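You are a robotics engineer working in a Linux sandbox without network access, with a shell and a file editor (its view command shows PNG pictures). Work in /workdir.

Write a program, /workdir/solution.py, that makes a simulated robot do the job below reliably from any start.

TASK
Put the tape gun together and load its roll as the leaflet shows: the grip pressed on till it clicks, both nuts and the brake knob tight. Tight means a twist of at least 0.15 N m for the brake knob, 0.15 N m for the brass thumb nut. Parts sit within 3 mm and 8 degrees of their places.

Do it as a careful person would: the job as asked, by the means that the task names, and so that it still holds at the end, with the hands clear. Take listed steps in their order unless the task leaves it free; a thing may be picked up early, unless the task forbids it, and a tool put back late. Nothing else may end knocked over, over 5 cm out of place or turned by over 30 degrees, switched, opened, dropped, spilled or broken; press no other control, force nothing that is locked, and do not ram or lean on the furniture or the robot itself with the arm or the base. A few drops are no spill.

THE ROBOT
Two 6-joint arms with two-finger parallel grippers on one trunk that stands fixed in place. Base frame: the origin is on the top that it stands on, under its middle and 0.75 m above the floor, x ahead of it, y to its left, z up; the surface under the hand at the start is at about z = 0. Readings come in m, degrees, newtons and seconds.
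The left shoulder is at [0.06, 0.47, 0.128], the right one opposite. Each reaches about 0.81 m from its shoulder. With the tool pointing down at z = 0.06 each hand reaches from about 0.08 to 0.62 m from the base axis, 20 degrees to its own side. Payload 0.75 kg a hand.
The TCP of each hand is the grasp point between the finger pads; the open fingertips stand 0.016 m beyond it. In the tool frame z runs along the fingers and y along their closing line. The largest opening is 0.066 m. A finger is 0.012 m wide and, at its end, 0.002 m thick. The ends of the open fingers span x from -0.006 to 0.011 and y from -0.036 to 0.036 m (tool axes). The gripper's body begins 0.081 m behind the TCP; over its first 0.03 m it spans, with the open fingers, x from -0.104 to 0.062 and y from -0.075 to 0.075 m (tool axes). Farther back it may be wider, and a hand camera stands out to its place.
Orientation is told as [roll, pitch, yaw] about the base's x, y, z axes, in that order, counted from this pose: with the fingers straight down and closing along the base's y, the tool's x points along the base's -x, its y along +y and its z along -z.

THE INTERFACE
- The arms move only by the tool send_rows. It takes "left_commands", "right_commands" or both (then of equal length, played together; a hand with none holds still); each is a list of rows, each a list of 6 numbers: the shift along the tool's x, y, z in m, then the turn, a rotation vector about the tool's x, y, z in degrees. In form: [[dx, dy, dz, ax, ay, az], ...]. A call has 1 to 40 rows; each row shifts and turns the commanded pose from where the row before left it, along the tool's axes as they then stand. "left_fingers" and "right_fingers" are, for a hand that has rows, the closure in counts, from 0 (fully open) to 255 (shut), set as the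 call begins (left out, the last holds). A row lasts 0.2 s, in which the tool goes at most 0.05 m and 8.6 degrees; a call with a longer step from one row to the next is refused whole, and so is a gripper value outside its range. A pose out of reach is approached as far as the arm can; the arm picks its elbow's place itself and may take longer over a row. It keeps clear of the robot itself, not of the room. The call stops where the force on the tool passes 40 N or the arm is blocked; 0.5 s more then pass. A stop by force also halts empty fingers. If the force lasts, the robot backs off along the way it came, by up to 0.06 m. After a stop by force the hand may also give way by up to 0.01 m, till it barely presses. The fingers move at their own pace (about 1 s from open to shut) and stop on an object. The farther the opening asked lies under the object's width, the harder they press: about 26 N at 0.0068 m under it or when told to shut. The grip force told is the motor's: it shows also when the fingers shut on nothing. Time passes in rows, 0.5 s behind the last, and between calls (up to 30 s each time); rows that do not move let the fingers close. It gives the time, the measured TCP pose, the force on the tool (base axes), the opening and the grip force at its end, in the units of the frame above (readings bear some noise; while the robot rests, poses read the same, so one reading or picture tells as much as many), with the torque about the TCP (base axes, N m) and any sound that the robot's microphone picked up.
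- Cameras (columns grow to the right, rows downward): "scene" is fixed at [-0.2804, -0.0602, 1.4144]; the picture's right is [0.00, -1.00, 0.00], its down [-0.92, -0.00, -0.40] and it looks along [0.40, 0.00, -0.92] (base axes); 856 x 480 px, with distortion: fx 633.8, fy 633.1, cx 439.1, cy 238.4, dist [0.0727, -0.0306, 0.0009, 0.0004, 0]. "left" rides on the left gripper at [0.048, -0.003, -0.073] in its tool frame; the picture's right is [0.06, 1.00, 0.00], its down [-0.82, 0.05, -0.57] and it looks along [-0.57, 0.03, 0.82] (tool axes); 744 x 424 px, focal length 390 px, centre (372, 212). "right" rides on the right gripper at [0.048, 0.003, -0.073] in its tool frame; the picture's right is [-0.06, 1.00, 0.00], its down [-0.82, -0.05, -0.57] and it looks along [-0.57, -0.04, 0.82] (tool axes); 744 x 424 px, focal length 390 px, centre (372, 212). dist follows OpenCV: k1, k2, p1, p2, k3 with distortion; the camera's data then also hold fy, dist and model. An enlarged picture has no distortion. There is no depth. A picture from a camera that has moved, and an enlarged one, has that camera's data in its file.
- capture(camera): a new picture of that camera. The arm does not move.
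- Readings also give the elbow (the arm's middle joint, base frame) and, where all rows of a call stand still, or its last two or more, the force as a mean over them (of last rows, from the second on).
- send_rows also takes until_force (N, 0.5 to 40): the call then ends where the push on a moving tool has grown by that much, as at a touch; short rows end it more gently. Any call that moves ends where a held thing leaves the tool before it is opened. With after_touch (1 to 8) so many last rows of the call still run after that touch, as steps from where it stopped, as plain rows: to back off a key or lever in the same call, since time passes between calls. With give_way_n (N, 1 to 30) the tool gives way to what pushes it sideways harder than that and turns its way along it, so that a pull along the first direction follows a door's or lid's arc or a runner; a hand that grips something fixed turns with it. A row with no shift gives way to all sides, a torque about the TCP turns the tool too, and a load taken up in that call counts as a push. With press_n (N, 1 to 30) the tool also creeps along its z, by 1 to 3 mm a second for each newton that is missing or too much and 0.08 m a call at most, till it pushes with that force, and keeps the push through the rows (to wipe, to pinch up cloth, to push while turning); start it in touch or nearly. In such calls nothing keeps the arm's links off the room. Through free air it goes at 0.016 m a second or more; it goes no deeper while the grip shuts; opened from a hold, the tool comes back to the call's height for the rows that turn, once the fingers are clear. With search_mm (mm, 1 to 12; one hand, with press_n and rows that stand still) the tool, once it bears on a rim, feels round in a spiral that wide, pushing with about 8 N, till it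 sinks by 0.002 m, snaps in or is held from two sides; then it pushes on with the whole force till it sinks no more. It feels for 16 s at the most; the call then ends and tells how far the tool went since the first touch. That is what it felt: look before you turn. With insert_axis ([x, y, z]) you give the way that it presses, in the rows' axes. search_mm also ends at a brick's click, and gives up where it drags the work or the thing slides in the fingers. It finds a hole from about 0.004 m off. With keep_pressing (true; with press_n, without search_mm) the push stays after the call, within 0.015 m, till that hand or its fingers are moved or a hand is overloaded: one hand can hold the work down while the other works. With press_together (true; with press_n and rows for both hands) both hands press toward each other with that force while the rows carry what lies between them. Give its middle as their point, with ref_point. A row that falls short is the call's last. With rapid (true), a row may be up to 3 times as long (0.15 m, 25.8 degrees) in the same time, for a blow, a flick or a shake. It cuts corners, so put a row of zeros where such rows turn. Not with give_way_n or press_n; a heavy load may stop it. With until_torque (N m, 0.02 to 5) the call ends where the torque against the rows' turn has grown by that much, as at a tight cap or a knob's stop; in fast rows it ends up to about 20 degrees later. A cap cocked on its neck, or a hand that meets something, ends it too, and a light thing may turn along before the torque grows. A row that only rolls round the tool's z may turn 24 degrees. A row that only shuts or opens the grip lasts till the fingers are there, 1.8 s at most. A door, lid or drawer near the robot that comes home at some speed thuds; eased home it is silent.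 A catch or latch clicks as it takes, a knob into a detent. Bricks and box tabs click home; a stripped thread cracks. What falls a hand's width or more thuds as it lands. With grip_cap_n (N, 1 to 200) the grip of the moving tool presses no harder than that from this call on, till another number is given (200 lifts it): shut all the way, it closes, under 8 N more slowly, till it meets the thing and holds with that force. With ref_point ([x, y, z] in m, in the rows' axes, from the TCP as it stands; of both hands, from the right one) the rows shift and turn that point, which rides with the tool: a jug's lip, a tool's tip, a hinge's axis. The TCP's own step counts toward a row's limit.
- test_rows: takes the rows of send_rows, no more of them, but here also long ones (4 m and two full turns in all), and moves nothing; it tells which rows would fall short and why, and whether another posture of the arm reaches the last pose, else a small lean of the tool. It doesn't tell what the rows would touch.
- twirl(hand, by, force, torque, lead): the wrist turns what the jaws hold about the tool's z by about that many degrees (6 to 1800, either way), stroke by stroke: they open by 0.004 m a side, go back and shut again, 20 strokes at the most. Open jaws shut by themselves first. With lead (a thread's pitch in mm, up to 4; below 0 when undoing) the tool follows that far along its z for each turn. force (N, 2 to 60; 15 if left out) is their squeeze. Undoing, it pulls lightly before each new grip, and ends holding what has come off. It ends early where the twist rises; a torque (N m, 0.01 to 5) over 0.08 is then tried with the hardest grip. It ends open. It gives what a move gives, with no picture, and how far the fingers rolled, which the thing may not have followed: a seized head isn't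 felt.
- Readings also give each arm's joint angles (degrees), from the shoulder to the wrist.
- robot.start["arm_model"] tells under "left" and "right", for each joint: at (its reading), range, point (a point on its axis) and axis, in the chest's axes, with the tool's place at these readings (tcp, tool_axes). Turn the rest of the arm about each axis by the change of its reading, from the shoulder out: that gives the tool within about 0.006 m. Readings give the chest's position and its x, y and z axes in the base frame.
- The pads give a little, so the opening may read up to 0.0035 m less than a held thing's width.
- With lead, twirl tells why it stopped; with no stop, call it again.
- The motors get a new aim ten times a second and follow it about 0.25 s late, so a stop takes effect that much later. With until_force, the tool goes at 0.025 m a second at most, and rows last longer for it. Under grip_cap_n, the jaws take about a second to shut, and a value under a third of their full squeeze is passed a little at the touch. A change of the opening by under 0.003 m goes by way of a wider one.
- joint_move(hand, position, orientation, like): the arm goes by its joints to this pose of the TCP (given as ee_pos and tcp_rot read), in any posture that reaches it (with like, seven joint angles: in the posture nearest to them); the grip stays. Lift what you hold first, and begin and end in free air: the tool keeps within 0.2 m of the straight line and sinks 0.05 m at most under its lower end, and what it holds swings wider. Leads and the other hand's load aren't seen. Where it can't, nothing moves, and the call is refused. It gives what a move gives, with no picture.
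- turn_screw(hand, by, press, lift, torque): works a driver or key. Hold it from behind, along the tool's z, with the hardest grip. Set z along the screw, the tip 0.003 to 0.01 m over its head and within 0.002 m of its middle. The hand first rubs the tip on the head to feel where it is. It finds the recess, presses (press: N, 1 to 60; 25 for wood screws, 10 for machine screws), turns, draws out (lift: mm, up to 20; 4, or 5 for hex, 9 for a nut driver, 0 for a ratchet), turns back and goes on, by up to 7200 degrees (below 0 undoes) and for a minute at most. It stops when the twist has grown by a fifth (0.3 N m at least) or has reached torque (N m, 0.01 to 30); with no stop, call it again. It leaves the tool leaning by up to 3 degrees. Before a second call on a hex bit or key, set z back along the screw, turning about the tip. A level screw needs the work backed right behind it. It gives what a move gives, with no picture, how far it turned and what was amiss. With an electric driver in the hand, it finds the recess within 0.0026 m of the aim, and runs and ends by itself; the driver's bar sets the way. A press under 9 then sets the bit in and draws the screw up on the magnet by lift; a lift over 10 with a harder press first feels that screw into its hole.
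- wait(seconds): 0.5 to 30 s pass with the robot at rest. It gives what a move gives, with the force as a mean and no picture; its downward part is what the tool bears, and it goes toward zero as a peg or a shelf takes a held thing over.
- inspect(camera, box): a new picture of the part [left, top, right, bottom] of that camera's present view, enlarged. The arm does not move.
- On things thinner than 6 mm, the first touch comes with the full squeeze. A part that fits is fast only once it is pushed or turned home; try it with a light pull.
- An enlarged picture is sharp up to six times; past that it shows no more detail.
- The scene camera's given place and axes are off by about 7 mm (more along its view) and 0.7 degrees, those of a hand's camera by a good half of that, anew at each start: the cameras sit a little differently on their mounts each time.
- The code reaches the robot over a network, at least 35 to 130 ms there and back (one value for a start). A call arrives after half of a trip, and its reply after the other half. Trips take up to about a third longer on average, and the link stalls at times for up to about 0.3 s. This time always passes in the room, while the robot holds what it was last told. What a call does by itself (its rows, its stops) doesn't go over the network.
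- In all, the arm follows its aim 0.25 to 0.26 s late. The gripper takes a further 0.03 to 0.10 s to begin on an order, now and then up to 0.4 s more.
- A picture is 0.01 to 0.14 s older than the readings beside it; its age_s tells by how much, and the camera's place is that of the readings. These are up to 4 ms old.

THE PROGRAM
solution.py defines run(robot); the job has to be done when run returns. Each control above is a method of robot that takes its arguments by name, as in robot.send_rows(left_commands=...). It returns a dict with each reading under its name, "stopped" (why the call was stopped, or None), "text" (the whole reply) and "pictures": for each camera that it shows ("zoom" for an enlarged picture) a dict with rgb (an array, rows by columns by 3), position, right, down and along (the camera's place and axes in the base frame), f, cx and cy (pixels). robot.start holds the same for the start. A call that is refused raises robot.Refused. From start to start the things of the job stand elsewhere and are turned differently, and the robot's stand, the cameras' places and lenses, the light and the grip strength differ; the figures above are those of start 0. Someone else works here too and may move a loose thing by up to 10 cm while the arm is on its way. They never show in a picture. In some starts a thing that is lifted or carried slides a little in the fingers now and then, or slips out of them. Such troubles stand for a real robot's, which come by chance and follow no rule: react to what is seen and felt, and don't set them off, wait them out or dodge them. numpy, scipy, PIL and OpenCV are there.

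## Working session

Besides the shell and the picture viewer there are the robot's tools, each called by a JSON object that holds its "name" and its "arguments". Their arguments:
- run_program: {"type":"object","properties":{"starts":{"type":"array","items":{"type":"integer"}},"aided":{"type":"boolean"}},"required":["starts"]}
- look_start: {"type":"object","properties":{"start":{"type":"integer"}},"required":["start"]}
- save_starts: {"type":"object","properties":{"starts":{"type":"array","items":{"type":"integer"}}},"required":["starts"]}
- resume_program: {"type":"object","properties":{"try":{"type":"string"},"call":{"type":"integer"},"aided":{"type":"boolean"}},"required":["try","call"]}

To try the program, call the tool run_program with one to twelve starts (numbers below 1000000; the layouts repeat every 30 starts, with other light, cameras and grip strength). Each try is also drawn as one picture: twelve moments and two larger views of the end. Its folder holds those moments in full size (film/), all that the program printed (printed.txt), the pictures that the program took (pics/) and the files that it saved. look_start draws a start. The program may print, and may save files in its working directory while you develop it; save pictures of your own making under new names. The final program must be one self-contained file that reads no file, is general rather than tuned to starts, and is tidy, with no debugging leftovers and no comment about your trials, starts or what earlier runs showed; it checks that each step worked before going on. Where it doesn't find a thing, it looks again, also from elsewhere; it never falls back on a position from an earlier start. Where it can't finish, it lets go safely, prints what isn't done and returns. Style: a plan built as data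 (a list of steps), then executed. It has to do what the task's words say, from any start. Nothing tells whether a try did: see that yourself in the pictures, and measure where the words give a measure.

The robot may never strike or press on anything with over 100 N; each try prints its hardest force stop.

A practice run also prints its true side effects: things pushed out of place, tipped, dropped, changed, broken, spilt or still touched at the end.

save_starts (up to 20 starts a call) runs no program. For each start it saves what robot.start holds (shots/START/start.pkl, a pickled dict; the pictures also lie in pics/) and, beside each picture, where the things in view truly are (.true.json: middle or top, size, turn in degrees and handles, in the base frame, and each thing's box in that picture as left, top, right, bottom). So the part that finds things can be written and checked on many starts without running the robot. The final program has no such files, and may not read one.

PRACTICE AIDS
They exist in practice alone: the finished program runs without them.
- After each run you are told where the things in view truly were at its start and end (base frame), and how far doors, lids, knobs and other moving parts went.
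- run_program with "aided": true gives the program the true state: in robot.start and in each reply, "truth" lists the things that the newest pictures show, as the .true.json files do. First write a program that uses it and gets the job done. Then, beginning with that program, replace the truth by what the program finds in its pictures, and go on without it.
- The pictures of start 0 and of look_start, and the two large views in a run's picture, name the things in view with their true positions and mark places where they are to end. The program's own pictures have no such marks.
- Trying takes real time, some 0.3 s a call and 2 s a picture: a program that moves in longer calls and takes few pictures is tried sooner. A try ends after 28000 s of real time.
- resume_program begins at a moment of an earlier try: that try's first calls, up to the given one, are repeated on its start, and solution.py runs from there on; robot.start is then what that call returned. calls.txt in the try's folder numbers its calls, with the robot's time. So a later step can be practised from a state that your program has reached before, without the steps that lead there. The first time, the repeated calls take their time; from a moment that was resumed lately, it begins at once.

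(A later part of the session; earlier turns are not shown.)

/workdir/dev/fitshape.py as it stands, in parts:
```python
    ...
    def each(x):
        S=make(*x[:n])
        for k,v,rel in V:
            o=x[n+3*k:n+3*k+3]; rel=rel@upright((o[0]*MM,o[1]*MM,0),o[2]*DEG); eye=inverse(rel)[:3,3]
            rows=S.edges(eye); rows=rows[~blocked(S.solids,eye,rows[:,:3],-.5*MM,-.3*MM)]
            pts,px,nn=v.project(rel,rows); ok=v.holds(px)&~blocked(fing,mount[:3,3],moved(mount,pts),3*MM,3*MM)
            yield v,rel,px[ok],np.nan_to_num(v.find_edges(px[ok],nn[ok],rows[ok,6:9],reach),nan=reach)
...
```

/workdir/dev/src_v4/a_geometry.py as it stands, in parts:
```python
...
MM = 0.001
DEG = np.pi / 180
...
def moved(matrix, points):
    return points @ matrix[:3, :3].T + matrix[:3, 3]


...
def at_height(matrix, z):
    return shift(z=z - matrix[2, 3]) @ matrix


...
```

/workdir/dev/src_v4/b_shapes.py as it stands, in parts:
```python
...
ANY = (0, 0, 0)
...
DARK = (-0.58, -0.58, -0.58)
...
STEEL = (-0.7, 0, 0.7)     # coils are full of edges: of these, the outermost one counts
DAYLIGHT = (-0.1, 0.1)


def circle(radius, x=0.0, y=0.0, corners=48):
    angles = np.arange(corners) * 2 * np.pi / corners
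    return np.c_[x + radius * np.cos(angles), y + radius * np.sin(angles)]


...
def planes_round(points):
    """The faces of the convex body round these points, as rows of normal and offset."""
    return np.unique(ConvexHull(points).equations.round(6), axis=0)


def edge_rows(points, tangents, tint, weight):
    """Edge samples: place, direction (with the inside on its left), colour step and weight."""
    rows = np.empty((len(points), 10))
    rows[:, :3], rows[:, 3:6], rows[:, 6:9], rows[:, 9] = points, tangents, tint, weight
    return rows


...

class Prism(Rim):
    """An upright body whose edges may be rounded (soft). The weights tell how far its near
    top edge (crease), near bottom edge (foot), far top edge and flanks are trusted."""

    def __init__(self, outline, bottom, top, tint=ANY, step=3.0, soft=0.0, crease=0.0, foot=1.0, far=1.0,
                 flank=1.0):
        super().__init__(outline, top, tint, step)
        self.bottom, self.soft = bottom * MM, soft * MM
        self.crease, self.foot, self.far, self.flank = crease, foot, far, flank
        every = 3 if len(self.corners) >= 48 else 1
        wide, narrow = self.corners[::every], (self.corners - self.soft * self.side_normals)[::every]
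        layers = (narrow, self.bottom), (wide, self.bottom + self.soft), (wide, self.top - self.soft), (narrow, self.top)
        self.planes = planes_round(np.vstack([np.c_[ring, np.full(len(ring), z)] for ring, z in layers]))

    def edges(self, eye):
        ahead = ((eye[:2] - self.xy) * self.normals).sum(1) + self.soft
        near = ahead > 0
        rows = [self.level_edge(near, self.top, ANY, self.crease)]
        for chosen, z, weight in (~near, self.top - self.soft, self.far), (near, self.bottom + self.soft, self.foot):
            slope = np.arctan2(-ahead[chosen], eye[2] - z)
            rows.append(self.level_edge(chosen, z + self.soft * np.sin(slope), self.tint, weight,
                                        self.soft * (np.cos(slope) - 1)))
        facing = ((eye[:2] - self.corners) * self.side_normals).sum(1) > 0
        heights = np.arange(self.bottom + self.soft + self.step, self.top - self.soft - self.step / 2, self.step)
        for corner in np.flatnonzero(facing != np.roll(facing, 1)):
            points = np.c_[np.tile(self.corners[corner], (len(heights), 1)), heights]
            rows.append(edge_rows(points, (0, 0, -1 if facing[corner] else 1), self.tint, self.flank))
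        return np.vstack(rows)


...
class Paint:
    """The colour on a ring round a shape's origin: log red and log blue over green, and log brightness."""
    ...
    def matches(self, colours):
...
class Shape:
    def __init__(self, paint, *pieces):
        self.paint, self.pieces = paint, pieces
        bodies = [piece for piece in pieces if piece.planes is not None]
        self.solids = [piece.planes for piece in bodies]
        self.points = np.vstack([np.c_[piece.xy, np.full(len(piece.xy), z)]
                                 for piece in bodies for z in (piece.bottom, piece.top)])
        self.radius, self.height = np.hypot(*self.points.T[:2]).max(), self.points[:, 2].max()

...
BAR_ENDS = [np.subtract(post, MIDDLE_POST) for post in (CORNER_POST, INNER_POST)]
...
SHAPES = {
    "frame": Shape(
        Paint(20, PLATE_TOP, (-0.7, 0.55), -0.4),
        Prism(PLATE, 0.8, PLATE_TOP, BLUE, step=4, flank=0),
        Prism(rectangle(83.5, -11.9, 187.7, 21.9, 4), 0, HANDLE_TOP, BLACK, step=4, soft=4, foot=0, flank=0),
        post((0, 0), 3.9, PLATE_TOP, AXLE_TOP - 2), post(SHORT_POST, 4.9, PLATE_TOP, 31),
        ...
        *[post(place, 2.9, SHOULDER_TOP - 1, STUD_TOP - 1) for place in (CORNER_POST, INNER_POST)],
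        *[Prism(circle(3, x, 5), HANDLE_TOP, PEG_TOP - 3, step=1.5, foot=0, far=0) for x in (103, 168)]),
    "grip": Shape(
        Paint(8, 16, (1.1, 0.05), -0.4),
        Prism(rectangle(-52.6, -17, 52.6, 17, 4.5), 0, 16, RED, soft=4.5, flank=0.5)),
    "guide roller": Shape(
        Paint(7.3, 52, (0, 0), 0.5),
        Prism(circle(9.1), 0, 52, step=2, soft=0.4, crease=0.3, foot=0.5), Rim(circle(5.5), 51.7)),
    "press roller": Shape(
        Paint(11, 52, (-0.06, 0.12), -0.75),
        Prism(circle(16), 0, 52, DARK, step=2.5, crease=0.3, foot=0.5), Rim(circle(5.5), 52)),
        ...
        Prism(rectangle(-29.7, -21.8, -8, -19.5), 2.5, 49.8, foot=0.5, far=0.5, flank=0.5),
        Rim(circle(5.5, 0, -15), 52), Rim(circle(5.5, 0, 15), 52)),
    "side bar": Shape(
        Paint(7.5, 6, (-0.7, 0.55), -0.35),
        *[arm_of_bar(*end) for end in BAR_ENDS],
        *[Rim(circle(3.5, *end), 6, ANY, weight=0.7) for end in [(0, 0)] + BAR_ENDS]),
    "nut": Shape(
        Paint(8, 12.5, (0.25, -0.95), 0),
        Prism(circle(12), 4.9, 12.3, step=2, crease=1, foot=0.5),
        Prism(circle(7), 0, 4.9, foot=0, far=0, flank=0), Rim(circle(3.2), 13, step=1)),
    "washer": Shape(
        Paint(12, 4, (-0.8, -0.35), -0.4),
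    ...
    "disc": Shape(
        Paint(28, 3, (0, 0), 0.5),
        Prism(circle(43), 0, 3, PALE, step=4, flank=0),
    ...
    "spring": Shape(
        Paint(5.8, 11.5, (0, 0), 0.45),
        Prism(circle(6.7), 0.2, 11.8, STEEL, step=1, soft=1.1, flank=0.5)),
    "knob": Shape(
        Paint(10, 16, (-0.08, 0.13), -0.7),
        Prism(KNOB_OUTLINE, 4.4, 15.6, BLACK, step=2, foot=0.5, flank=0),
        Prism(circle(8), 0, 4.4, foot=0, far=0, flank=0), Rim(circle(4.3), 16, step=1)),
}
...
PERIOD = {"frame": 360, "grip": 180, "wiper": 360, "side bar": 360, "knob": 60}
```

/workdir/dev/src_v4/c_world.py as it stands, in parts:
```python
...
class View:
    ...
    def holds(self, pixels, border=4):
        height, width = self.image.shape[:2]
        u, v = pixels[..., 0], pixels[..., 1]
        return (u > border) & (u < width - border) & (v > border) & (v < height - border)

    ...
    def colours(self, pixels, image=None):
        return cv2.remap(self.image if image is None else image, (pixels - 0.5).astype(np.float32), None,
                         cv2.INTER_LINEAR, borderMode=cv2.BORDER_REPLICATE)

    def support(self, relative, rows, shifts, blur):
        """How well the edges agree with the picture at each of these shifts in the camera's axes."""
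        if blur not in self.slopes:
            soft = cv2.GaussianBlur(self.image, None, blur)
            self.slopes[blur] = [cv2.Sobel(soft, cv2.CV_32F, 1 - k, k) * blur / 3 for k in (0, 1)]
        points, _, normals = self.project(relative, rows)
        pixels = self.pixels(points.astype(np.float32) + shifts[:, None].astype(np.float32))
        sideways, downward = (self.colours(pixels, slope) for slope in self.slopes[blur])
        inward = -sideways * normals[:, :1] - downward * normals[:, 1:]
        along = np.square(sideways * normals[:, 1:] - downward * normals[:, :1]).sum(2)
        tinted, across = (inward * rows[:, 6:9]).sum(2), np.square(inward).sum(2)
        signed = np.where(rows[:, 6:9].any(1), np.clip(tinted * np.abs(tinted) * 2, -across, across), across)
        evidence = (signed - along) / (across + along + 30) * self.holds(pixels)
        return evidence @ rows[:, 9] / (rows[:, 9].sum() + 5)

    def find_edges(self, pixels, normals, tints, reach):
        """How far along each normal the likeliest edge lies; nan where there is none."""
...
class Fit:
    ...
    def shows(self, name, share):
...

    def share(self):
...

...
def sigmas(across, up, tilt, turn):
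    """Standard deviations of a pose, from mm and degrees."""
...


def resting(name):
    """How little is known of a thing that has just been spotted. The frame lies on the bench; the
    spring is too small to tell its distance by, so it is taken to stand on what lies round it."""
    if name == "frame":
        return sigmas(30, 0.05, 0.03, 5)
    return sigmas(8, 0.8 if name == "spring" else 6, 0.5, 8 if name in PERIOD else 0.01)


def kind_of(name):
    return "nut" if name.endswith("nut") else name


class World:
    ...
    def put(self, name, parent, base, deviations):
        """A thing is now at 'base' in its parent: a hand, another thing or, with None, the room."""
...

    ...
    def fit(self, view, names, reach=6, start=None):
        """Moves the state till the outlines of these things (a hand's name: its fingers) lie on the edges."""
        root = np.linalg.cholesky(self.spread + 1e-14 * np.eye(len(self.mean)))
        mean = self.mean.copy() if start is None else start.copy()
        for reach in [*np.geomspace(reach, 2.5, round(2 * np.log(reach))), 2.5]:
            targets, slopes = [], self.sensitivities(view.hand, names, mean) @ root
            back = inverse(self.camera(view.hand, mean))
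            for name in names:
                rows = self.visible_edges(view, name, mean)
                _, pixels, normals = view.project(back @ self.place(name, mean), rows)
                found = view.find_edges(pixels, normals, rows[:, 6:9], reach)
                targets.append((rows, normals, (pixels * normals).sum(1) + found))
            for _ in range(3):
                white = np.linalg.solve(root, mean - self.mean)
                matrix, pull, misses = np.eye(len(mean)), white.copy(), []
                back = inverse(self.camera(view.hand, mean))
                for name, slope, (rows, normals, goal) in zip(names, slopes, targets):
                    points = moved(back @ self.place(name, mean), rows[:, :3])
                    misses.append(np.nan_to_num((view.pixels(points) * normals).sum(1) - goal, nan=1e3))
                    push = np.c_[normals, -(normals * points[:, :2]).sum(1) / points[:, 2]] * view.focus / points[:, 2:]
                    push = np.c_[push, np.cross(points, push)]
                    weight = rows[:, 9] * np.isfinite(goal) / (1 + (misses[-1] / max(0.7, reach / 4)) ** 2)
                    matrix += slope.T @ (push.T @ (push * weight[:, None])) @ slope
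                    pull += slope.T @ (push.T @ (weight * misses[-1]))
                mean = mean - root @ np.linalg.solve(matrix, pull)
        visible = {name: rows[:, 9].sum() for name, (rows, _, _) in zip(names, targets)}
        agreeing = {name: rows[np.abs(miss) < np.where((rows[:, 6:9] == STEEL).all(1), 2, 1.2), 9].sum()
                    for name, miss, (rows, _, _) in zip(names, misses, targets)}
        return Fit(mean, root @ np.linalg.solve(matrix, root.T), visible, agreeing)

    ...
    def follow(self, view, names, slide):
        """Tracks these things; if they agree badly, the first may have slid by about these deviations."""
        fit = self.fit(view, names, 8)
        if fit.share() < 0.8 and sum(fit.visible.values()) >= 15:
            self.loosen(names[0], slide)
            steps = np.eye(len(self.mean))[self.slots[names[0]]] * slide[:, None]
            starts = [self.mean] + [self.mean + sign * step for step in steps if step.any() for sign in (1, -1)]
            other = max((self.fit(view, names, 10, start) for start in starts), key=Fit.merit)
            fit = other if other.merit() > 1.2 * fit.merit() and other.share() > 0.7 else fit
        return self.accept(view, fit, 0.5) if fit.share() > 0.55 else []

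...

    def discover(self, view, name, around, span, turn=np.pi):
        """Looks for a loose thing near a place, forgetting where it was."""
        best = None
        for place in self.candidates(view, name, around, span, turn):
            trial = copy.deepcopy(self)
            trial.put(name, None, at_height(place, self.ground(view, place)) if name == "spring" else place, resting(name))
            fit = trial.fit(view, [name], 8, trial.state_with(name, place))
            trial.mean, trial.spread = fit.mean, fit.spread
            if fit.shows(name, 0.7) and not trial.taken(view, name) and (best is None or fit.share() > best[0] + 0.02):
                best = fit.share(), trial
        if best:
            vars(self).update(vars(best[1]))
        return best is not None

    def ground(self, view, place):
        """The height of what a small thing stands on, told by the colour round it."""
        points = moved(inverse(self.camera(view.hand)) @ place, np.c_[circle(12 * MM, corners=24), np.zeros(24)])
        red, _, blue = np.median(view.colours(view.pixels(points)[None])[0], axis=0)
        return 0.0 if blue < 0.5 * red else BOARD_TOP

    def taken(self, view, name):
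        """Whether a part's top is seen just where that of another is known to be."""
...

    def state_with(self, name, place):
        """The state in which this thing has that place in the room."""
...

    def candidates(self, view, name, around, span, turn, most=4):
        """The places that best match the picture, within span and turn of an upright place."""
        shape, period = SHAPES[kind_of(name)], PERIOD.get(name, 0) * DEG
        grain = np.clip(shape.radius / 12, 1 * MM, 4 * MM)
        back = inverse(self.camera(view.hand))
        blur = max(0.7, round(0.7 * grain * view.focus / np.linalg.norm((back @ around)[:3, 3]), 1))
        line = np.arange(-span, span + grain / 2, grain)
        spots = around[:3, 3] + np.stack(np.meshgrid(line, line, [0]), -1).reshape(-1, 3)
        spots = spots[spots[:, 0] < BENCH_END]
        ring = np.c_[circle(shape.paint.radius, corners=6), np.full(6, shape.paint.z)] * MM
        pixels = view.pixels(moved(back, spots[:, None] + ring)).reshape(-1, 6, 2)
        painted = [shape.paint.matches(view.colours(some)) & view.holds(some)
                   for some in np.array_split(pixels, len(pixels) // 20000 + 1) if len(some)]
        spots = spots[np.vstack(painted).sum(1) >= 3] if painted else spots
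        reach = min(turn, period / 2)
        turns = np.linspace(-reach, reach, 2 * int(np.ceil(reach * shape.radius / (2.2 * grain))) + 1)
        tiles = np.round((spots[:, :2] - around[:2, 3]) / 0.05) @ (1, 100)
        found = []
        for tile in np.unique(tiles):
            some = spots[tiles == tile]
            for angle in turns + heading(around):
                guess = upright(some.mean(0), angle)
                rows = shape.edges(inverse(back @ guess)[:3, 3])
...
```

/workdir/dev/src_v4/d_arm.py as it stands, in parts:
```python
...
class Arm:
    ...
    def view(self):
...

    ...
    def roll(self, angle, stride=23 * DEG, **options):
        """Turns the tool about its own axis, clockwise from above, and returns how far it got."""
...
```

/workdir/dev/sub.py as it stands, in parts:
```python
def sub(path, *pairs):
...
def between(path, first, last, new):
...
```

View /tmp/s.png

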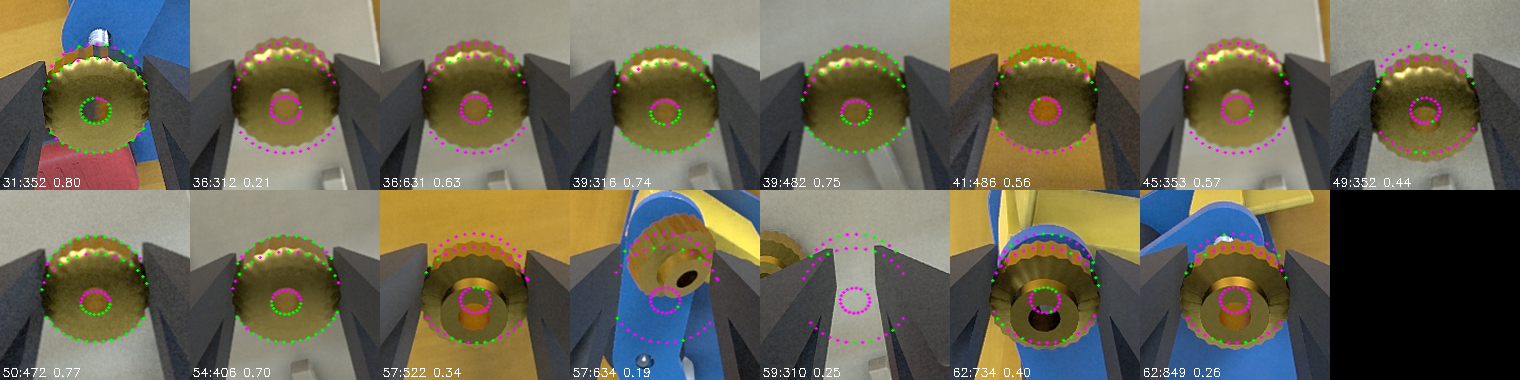

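```bash
cd /workdir; python3 - <<'E'
exec(open('dev/sub.py').read())
import re
# ---------------- shapes
between('src/b_shapes.py','def edge_rows(','class Prism(Rim):','''def edge_rows(points, tangents, tint, weight, rough=0.0):
    """Edge samples: place, direction (with the inside on its left), colour step, weight and roughness."""
    rows = np.empty((len(points), 11))
    rows[:, :3], rows[:, 3:6], rows[:, 6:9], rows[:, 9], rows[:, 10] = points, tangents, tint, weight, rough
    return rows


def walk_round(corners, step):
    """Evenly spaced points on a closed outline, and its direction at each."""
    sides = np.roll(corners, -1, 0) - corners
    lengths = np.linalg.norm(sides, axis=1)
    ends = np.cumsum(lengths)
    count = max(12, round(ends[-1] / step))
    along = (np.arange(count) + 0.5) * ends[-1] / count
    side = np.searchsorted(ends, along)
    tangents = sides[side] / lengths[side, None]
    return corners[side] + sides[side] - tangents * (ends[side] - along)[:, None], tangents


class Rim:
    """A level outline that shows from everywhere above, as that of a bore."""
    planes = None

    def __init__(self, outline, z, tint=DARK, step=1.5, weight=1.0, rough=0.0):
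        self.corners, self.top, self.tint, self.weight = outline * MM, z * MM, tint, weight
        self.step, self.rough = step * MM, rough * MM
        self.xy, tangents = walk_round(self.corners, self.step)
        self.normals = tangents[:, ::-1] * (1, -1)

    def level_edge(self, chosen, z, tint, weight, outward=0.0):
        normals = self.normals[chosen]
        points = np.c_[self.xy[chosen] + normals * np.reshape(outward, (-1, 1)), np.broadcast_to(z, len(normals))]
        return edge_rows(points, np.c_[-normals[:, 1], normals[:, 0], np.zeros(len(normals))], tint, weight, self.rough)

    def edges(self, eye):
        return self.level_edge(slice(None), self.top, self.tint, self.weight)


''')
sub('src/b_shapes.py',
('''                 flank=1.0):
        super().__init__(outline, top, tint, step)
''','''                 flank=1.0, rough=0.0):
        super().__init__(outline, top, tint, step, rough=rough)
        sides = np.roll(self.corners, -1, 0) - self.corners
        self.side_normals = sides[:, ::-1] * (1, -1) / np.linalg.norm(sides, axis=1, keepdims=True)
'''),
('''for ring, z in layers]))

''','''for ring, z in layers]))

    def points(self):
        return np.vstack([np.c_[self.xy, np.full(len(self.xy), z)] for z in (self.bottom, self.top)])

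'''),
('self.tint, self.flank))\n        return np.vstack(rows)\n','''self.tint, self.flank, self.rough))
        return np.vstack(rows)


class Barrel:
    """A cylinder that lies along x with its axis at height z. Only its outline is trusted."""

    def __init__(self, radius, x0, x1, z, tint=ANY, step=2.0, rough=0.0):
        self.corners = np.vstack([np.c_[np.full(24, x), circle(radius, 0, z, 24)] for x in (x0, x1)]) * MM
        self.planes, self.tint, self.step, self.rough = planes_round(self.corners), tint, step * MM, rough * MM

    def points(self):
        return self.corners

    def edges(self, eye):
        rays = self.corners - eye
        ahead = rays.mean(0)
        right = np.cross(ahead, (1, 0, 0))
        picture = rays @ np.c_[right, np.cross(right, ahead)] / (rays @ ahead)[:, None]
        outline = self.corners[ConvexHull(picture).vertices]
        return edge_rows(*walk_round(outline, self.step), self.tint, 1, self.rough)
'''),
('''    def __init__(self, paint, *pieces):
        self.paint, self.pieces = paint, pieces
''','''    """The period is the turn, in degrees, after which it looks the same; 0 for a round one."""

    def __init__(self, paint, *pieces, period=0):
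        self.paint, self.pieces, self.period = paint, pieces, period * DEG
'''),
('''np.vstack([np.c_[piece.xy, np.full(len(piece.xy), z)]
                                 for piece in bodies for z in (piece.bottom, piece.top)])''','np.vstack([piece.points() for piece in bodies])'),
('for x in (103, 168)]),','for x in (103, 168)], period=360),'),
('RED, soft=4.5, flank=0.5)),','RED, soft=4.5, flank=0.5), period=180),'),
('Rim(circle(5.5, 0, 15), 52)),','Rim(circle(5.5, 0, 15), 52), period=360),'),
('for end in [(0, 0)] + BAR_ENDS]),','for end in [(0, 0)] + BAR_ENDS], period=360),'),
('Paint(7.3, 52, (0, 0), 0.5)','Paint(7.3, 52, (0, 0), 0.35)'),
('Paint(11, 52, (-0.06, 0.12), -0.75)','Paint(11, 52, (-0.07, 0.11), -1.05)'),
('Paint(7.5, 6, (-0.7, 0.55), -0.35)','Paint(7.5, 6, (-0.95, 0.58), -0.7)'),
('Paint(28, 3, (0, 0), 0.5)','Paint(28, 3, (0, 0), 0.3)'),
('Paint(5.8, 11.5, (0, 0), 0.45)','Paint(5.8, 11.5, (0, 0), 0.15)'),
('soft=1.1, flank=0.5)),','soft=1.1, flank=0.5, rough=0.2)),'),
('Paint(10, 16, (-0.08, 0.13), -0.7)','Paint(10, 16, (-0.08, 0.11), -1.0)'),
('''        Paint(8, 12.5, (0.25, -0.95), 0),
        Prism(circle(12), 4.9, 12.3, step=2, crease=1, foot=0.5),
        Prism(circle(7), 0, 4.9, foot=0, far=0, flank=0), Rim(circle(3.2), 13, step=1)),
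''','''        Paint(8, 12.5, BRASS, -0.55),
        Prism(circle(12), 4.9, 12.3, step=2, crease=1, foot=0.5, rough=0.25),
        Prism(circle(7), 0, 4.9, foot=0, far=0, flank=0), Rim(circle(3.2), 13, ANY, step=1)),
'''),
('DAYLIGHT = (-0.1, 0.1)\n','DAYLIGHT = (-0.1, 0.1)\nBRASS = (0.25, -1.0)\n'),
)
between('src/b_shapes.py','''Rim(circle(4.3), 16, step=1)),''',None,'''Rim(circle(4.3), 16, step=1), period=60),
    # Parts that have fallen over; on its side, a part has its top toward x.
    "nut upside down": Shape(
        Paint(5, 13, BRASS, -0.55),
        Prism(circle(12), 0.7, 8.1, step=2, crease=1, foot=0.5, rough=0.25),
        Prism(circle(7), 8.1, 13, step=2, crease=1, foot=0, far=0.5, flank=0), Rim(circle(3.2), 13, ANY, step=1)),
    "nut on its side": Shape(
        Paint(2.5, 23, BRASS, -0.3),
        Barrel(12, -3.7, 3.7, 12, rough=0.25), Barrel(7, -8.6, -3.7, 12, step=1.2), period=360),
    "spring on its side": Shape(
        Paint(4, 12, (0, 0), 0.15), Barrel(6.7, -5.8, 5.8, 6.7, STEEL, step=1, rough=0.3), period=180),
    "guide roller on its side": Shape(Paint(4, 17, (0, 0), 0.35), Barrel(9.1, -26, 26, 9.1), period=180),
    "press roller on its side": Shape(
        Paint(8, 30, (-0.07, 0.11), -1.05), Barrel(16, -26, 26, 16, DARK, step=2.5), period=180),
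}
FALLS = (" upside down", " on its side")


def kind_of(name):
    return re.sub("first |second ", "", name)


def shape_of(name):
    return SHAPES[kind_of(name)]


def part_of(name):
    return re.sub("|".join(FALLS), "", name)


def guises(name):
    """The names of a part as it stands, and as it may lie after a fall."""
    return [name] + [name + fall for fall in FALLS if kind_of(name + fall) in SHAPES]
''')
# ---------------- world
for f in ('c_world','e_job'):
    p=f'/workdir/dev/src/{f}.py'; s=open(p).read(); s=re.sub(r'SHAPES\[kind_of\((\w+)\)\]',r'shape_of(\1)',s); open(p,'w').write(s)
sub('src/c_world.py',
('''    return sigmas(8, 0.8 if name == "spring" else 6, 0.5, 8 if name in PERIOD else 0.01)


def kind_of(name):
    return "nut" if name.endswith("nut") else name
''','''    return sigmas(8, 0.8 if part_of(name) == "spring" else 6, 0.5, 8 if shape_of(name).period else 0.01)
'''),
('''    def support(self, relative, rows, shifts, blur):''','''    def painted(self, back, paint, spots):
        """At which of these spots a shape with this paint may stand."""
        ring = np.c_[circle(paint.radius, corners=6), np.full(6, paint.z)] * MM
        pixels = self.pixels(moved(back, spots[:, None] + ring))
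        matching = [(paint.matches(self.colours(some)) & self.holds(some)).sum(1) >= 3
                    for some in np.array_split(pixels, len(pixels) // 20000 + 1) if len(some)]
        return np.concatenate(matching + [np.zeros(0, bool)])

    def support(self, relative, rows, shifts, blur):'''),
('''                    misses.append(np.nan_to_num((view.pixels(points) * normals).sum(1) - goal, nan=1e3))
''','''                    miss = np.nan_to_num((view.pixels(points) * normals).sum(1) - goal, nan=1e3)
                    slack = rows[:, 10] * view.focus / points[:, 2]
                    misses.append(np.abs(miss) - slack)
'''),
('(1 + (misses[-1] / max(0.7, reach / 4)) ** 2)','(1 + (miss / np.hypot(max(0.7, reach / 4), slack)) ** 2)'),
('(weight * misses[-1])','(weight * miss)'),
('''{name: rows[np.abs(miss) < np.where((rows[:, 6:9] == STEEL).all(1), 2, 1.2), 9].sum()
                    for name, miss, (rows, _, _) in zip(names, misses, targets)}''','{name: rows[miss < 1.2, 9].sum() for name, miss, (rows, _, _) in zip(names, misses, targets)}'),
('''found = view.find_edges(pixels, normals, rows[:, 6:9], reach)''','''found = view.find_edges(pixels, normals, rows[:, 6:9], max(reach, 3.5 * rows[:, 10].any()))'''),
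('for sign in (1, -1)]\n            other','for sign in (1, -1, -2)]\n            other'),
('shape, period = shape_of(name), PERIOD.get(name, 0) * DEG','shape = shape_of(name)'),
('min(turn, period / 2)','min(turn, shape.period / 2)'),
('''        ring = np.c_[circle(shape.paint.radius, corners=6), np.full(6, shape.paint.z)] * MM
        pixels = view.pixels(moved(back, spots[:, None] + ring)).reshape(-1, 6, 2)
        painted = [shape.paint.matches(view.colours(some)) & view.holds(some)
                   for some in np.array_split(pixels, len(pixels) // 20000 + 1) if len(some)]
        spots = spots[np.vstack(painted).sum(1) >= 3] if painted else spots
''','''        spots = spots[view.painted(back, shape.paint, spots)]
'''))
between('src/c_world.py','    def discover(self','    def ground(self','''    def discover(self, view, names, around, span, turn=np.pi):
        """Looks afresh, near a place, for a loose thing with one of these names. Returns the one that fits best."""
        best = 0, None, self
        for name in names:
            known = [around] if name in self.things and span < 0.05 else []
            for place in self.candidates(view, name, around, span, turn) + known:
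                trial = copy.deepcopy(self)
                trial.things = {other: entry for other, entry in trial.things.items() if other not in names}
                base = at_height(place, self.ground(view, place)) if part_of(name) == "spring" else place
                trial.put(name, None, base, resting(name))
                fit = trial.fit(view, [name], 8, trial.state_with(name, place))
                trial.mean, trial.spread = fit.mean, fit.spread
                if fit.shows(name, 0.7) and fit.share() > best[0] + 0.02 and not trial.taken(view, name):
                    best = fit.share(), name, trial
        vars(self).update(vars(best[2]))
        return best[1]

''')
E
grep -n "PERIOD\|discover\|PARTS\[name\].hold\|\.hold" dev/src/*.py dev/hooks.py dev/chk.py dev/viz.py dev/t_pick.py | cut -c1-170; cat dev/viz.py dev/t_pick.py
```

```text
dev/src/c_world.py:44:        matching = [(paint.matches(self.colours(some)) & self.holds(some)).sum(1) >= 3
dev/src/c_world.py:60:        evidence = (signed - along) / (across + along + 30) * self.holds(pixels)
dev/src/c_world.py:200:            return rows[view.holds(view.project(relative, rows)[1])]
dev/src/c_world.py:203:        seen = view.holds(view.pixels(points)) & ~self.behind_fingers(view, points, mean)
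dev/src/c_world.py:295:    def discover(self, view, names, around, span, turn=np.pi):
dev/src/e_job.py:62:    return np.arange(0, 360, PERIOD.get(name, 15)) * DEG
dev/src/e_job.py:72:    return sigmas(across, up, tilt, turn if name in PERIOD else 0)
dev/src/e_job.py:77:    return shape_of(name).height - PARTS[name].hold.tips * MM
dev/src/e_job.py:171:                seen += world.discover(view, "frame", shift(*middle), 0.18)
dev/src/e_job.py:192:                world.discover(view, name, around, span)
dev/src/e_job.py:293:        opening = (PARTS[name].hold.width + 10) * MM
dev/src/e_job.py:302:            for grasp in PARTS[name].hold.tool(), PARTS[name].hold.tool(np.pi):
dev/src/e_job.py:325:        world, arm, hold = self.world, self.arms[hand], PARTS[name].hold
dev/src/e_job.py:333:        if not world.discover(arm.view(), name, levelled(world.place(name)), 0.02, 15 * DEG):
dev/src/e_job.py:357:        return abs(self.arms[hand].opening / MM + 1.5 - PARTS[name].hold.width) < 3.5
dev/src/e_job.py:521:        return upright(self.world.place(name)[:3, 3], yaw) @ shift(z=PARTS[name].hold.tips * MM + TIP_Z + rise) @ DOWN
dev/src/e_job.py:525:        world, arm, hold = self.world, self.arms["left"], PARTS[name].hold
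dev/src/e_job.py:530:        if name in PERIOD:
dev/src/e_job.py:531:            angle += wrapped(heading(arm.tool()) - angle - heading(world.place(name)) - hold.yaw * DEG, PERIOD[name] * DEG)
dev/src/e_job.py:583:        self.hold_frame()
dev/src/e_job.py:587:        arm.set_fingers((PARTS[name].hold.width + 13) * MM)
dev/hooks.py:49:    note('  discover', view.hand, name, r, LAST.get(name), self.place(name)[:3, 3] / MM if r else '', truth_of(self, name) if r else ''); LAST.pop('fits',
dev/hooks.py:51:wrap(World, 'discover', after_find)
dev/chk.py:43:            m = re.match(r'(\d+) \d+s +discover (\w+) (.*?) (True|False)', b); t = re.search(r'travel \w+ \[(.*?)\]', a)
dev/chk.py:46:                if g[2] < 0.15: out.append((run, int(m[1]), m[3], shift(g[0], g[1], g[2] - above_tips(m[3]) - 0.04 - PARTS[m[3]].hold.tips * MM - TIP_Z), m[
dev/t_pick.py:6:        if name in PERIOD:
dev/t_pick.py:11:        if w.discover(v,name,around,.02,15*DEG):
def overlay(world, view, names, mean=None, scale=1.0, label=''):
    mean = world.mean if mean is None else mean
    im = (255 * np.clip(view.image / 190, 0, 1) ** 0.7).astype('uint8')
    im = cv2.resize(im, None, fx=scale, fy=scale, interpolation=cv2.INTER_CUBIC)
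    back = inverse(world.camera(view.hand, mean))
    for name in names:
        rows = world.visible_edges(view, name, mean)
        if not len(rows): continue
        _, px, n = view.project(back @ world.place(name, mean), rows)
        f = view.find_edges(px, n, rows[:, 6:9], 2.5)
        for p, e in zip(px, f):
            cv2.circle(im, tuple(((p * scale - .5) * 8).round().astype(int)), 8, (0, 255, 0) if abs(e) < 1.2 else (255, 0, 255), -1, cv2.LINE_AA, 3)
    cv2.putText(im, label, (4, im.shape[0] - 6), 0, 0.5, (255, 255, 255), 1)
    return im
exec(open('/workdir/dev/chk.py').read())
for kind in [k for k in SHAPES if k not in ('frame','roll')]:
    res=[];bad=[]
    for run,call,name,around,old in pick_cases(kind,RUNS):
        w=world_at(run,call); v=load_view(run,call); w.attend(v)
        if name in PERIOD:
            r=[r for r in recs(run) if r[0]>=call and name in r[4]['things']]
            if not r: continue
            around=upright(around[:3,3],heading(rec_world(r[0]).place(name)))
        w.things.pop(name,None)
        if w.discover(v,name,around,.02,15*DEG):
            P=w.place(name); f=w.fit(v,[name],3); g=w.things[name][1][2,3]
            res.append((f.share(),(P[2,3]/MM+4)%8-4))
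            if abs(res[-1][1])>2.5: bad.append(f'z{run[-2:]}:{call}={res[-1][1]:.1f}/g{g/MM:.0f}')
        else: bad.append(f'{run[-2:]}:{call}({old[0]})')
    res=np.array(res); print(kind,len(res),'share',np.sort(res[:,0])[[0,len(res)//2]],'z %.1f sd %.1f'%(res[:,1].mean(),res[:,1].std()),*bad[:9])
```

```bash
cd /workdir; ls; ls dev dev/src dev/x; wc -l dev/src/*.py; cat dev/src/a_geometry.py
```

```text
dev
pics
runs
shots
solution.py
start0
dev:
build.py
chk.py
core.py
exbase.py
fitfinger.py
fitfinger2.py
fitframe.py
fitframe2.py
fitkin.py
fitshape.py
geo.py
hooks.py
lg.sh
ov.py
raw.py
rawc.py
sheet.py
slides.py
slides2.py
src
src_v1
src_v2
src_v3
src_v4
stat.py
sub.py
t_hand.py
t_pick.py
viz.py
x

dev/src:
a_geometry.py
b_shapes.py
c_world.py
d_arm.py
e_job.py
f_plan.py

dev/x:
hold.py
pop.py
stop.py
t1.py
t2.py
  148 dev/src/a_geometry.py
  302 dev/src/b_shapes.py
  364 dev/src/c_world.py
  198 dev/src/d_arm.py
  638 dev/src/e_job.py
   57 dev/src/f_plan.py
 1707 total
"""Puts the tape gun together as its leaflet shows.

The hand cameras match the outlines of known shapes. One Kalman filter holds
the places of all things together with the errors of the arms' joints and of
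the cameras' mounts. The job is a list of steps (PLAN), each checked by sight
or by feel before the next begins. Lengths are in metres, in shapes in mm.
"""
import copy
import re
from dataclasses import dataclass
from itertools import chain

import cv2
import numpy as np
from scipy.spatial import ConvexHull
from scipy.spatial.transform import Rotation

MM = 0.001
DEG = np.pi / 180
HANDS = ("right", "left")
SIDE = {"left": 1, "right": -1}
OTHER = {"left": "right", "right": "left"}


class Trouble(Exception):
    """A step did not work out."""


# ------------------------------------------------------------------ poses

def pose(rotation=np.eye(3), position=(0, 0, 0)):
    matrix = np.eye(4)
    matrix[:3, :3] = rotation
    matrix[:3, 3] = position
    return matrix


def shift(x=0.0, y=0.0, z=0.0):
    return pose(position=(x, y, z))


def about_z(angle):
    c, s = np.cos(angle), np.sin(angle)
    return np.array([[c, -s, 0, 0], [s, c, 0, 0], [0, 0, 1, 0], [0, 0, 0, 1]])


def about_y(angle):
    c, s = np.cos(angle), np.sin(angle)
    return np.array([[c, 0, s, 0], [0, 1, 0, 0], [-s, 0, c, 0], [0, 0, 0, 1]])


def motion(six):
    """The pose made of a shift and a rotation vector."""
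    return pose(cv2.Rodrigues(np.array(six[3:], float))[0], six[:3])


def rotation_vector(matrix):
    return Rotation.from_matrix(matrix[:3, :3]).as_rotvec()


def inverse(matrix):
    back = matrix[:3, :3].T
    return pose(back, -back @ matrix[:3, 3])


def moved(matrix, points):
    return points @ matrix[:3, :3].T + matrix[:3, 3]


def heading(matrix):
    """The turn about the vertical, taken from the y axis: right for things and for tools."""
    return np.arctan2(-matrix[0, 1], matrix[1, 1])


def distance(a, b):
    """How far apart two poses are, seen from above."""
    return np.linalg.norm(a[:2, 3] - b[:2, 3])


def lean(matrix):
    return np.arccos(np.clip(abs(matrix[2, 2]), 0, 1))


def wrapped(angle, period=2 * np.pi):
    return (angle + period / 2) % period - period / 2


def upright(position, yaw):
    return shift(*position) @ about_z(yaw)


def levelled(matrix):
    return upright(matrix[:3, 3], heading(matrix))


def between(a, b, share):
    turned = a[:3, :3] @ cv2.Rodrigues(rotation_vector(inverse(a) @ b) * share)[0]
    return pose(turned, a[:3, 3] + share * (b[:3, 3] - a[:3, 3]))


def turned_about(point, vector):
    return shift(*point) @ motion([0, 0, 0, *vector]) @ shift(*-np.asarray(point))


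def at_height(matrix, z):
    return shift(z=z - matrix[2, 3]) @ matrix


DOWN = pose(np.diag([-1.0, 1.0, -1.0]))


# ------------------------------------------------------------- kinematics

UPPER_ARM = (0.0595, 0.0, 0.3)
FOREARM = 0.3
HAND_LENGTH = 0.2
FULL_OPENING = 0.066
TIP_Z = 0.016          # the fingertips beyond the TCP
TIP_X = 0.003          # the middle of their width


def shoulder(hand):
    return np.array([0.06, 0.47 * SIDE[hand], 0.128])


def forward(hand, q):
    return (shift(*shoulder(hand)) @ about_z(q[0]) @ about_y(q[1]) @ shift(*UPPER_ARM) @ about_y(q[2])
            @ shift(z=FOREARM) @ about_z(q[3]) @ about_y(q[4]) @ about_z(q[5]) @ shift(z=HAND_LENGTH))


def joints_for(hand, tool):
    """The joints with the elbow up; beyond reach, those of the stretched arm."""
    wrist = (tool @ shift(z=-HAND_LENGTH))[:3, 3] - shoulder(hand)
    upper, kink = np.linalg.norm(UPPER_ARM), np.arctan2(UPPER_ARM[0], UPPER_ARM[2])
    bend = np.arccos(np.clip((wrist @ wrist - upper ** 2 - FOREARM ** 2) / (2 * upper * FOREARM), -1, 1))
    waist = np.arctan2(wrist[1], wrist[0])
    lift = (np.arctan2(np.hypot(*wrist[:2]), wrist[2]) - kink
            - np.arctan2(FOREARM * np.sin(bend), upper + FOREARM * np.cos(bend)))
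    rest = (about_z(waist) @ about_y(lift + bend + kink)).T @ tool
    return np.array([waist, lift, bend + kink, np.arctan2(rest[1, 2], rest[0, 2]),
                     np.arccos(np.clip(rest[2, 2], -1, 1)), np.arctan2(rest[2, 1], -rest[2, 0])])


def within_reach(hand, tool, elbow=36):
    q = joints_for(hand, tool) / DEG
    return q[2] > elbow and 15 < q[4] < 120 and abs(q[5]) < 168 and abs(q[3]) < 80
```

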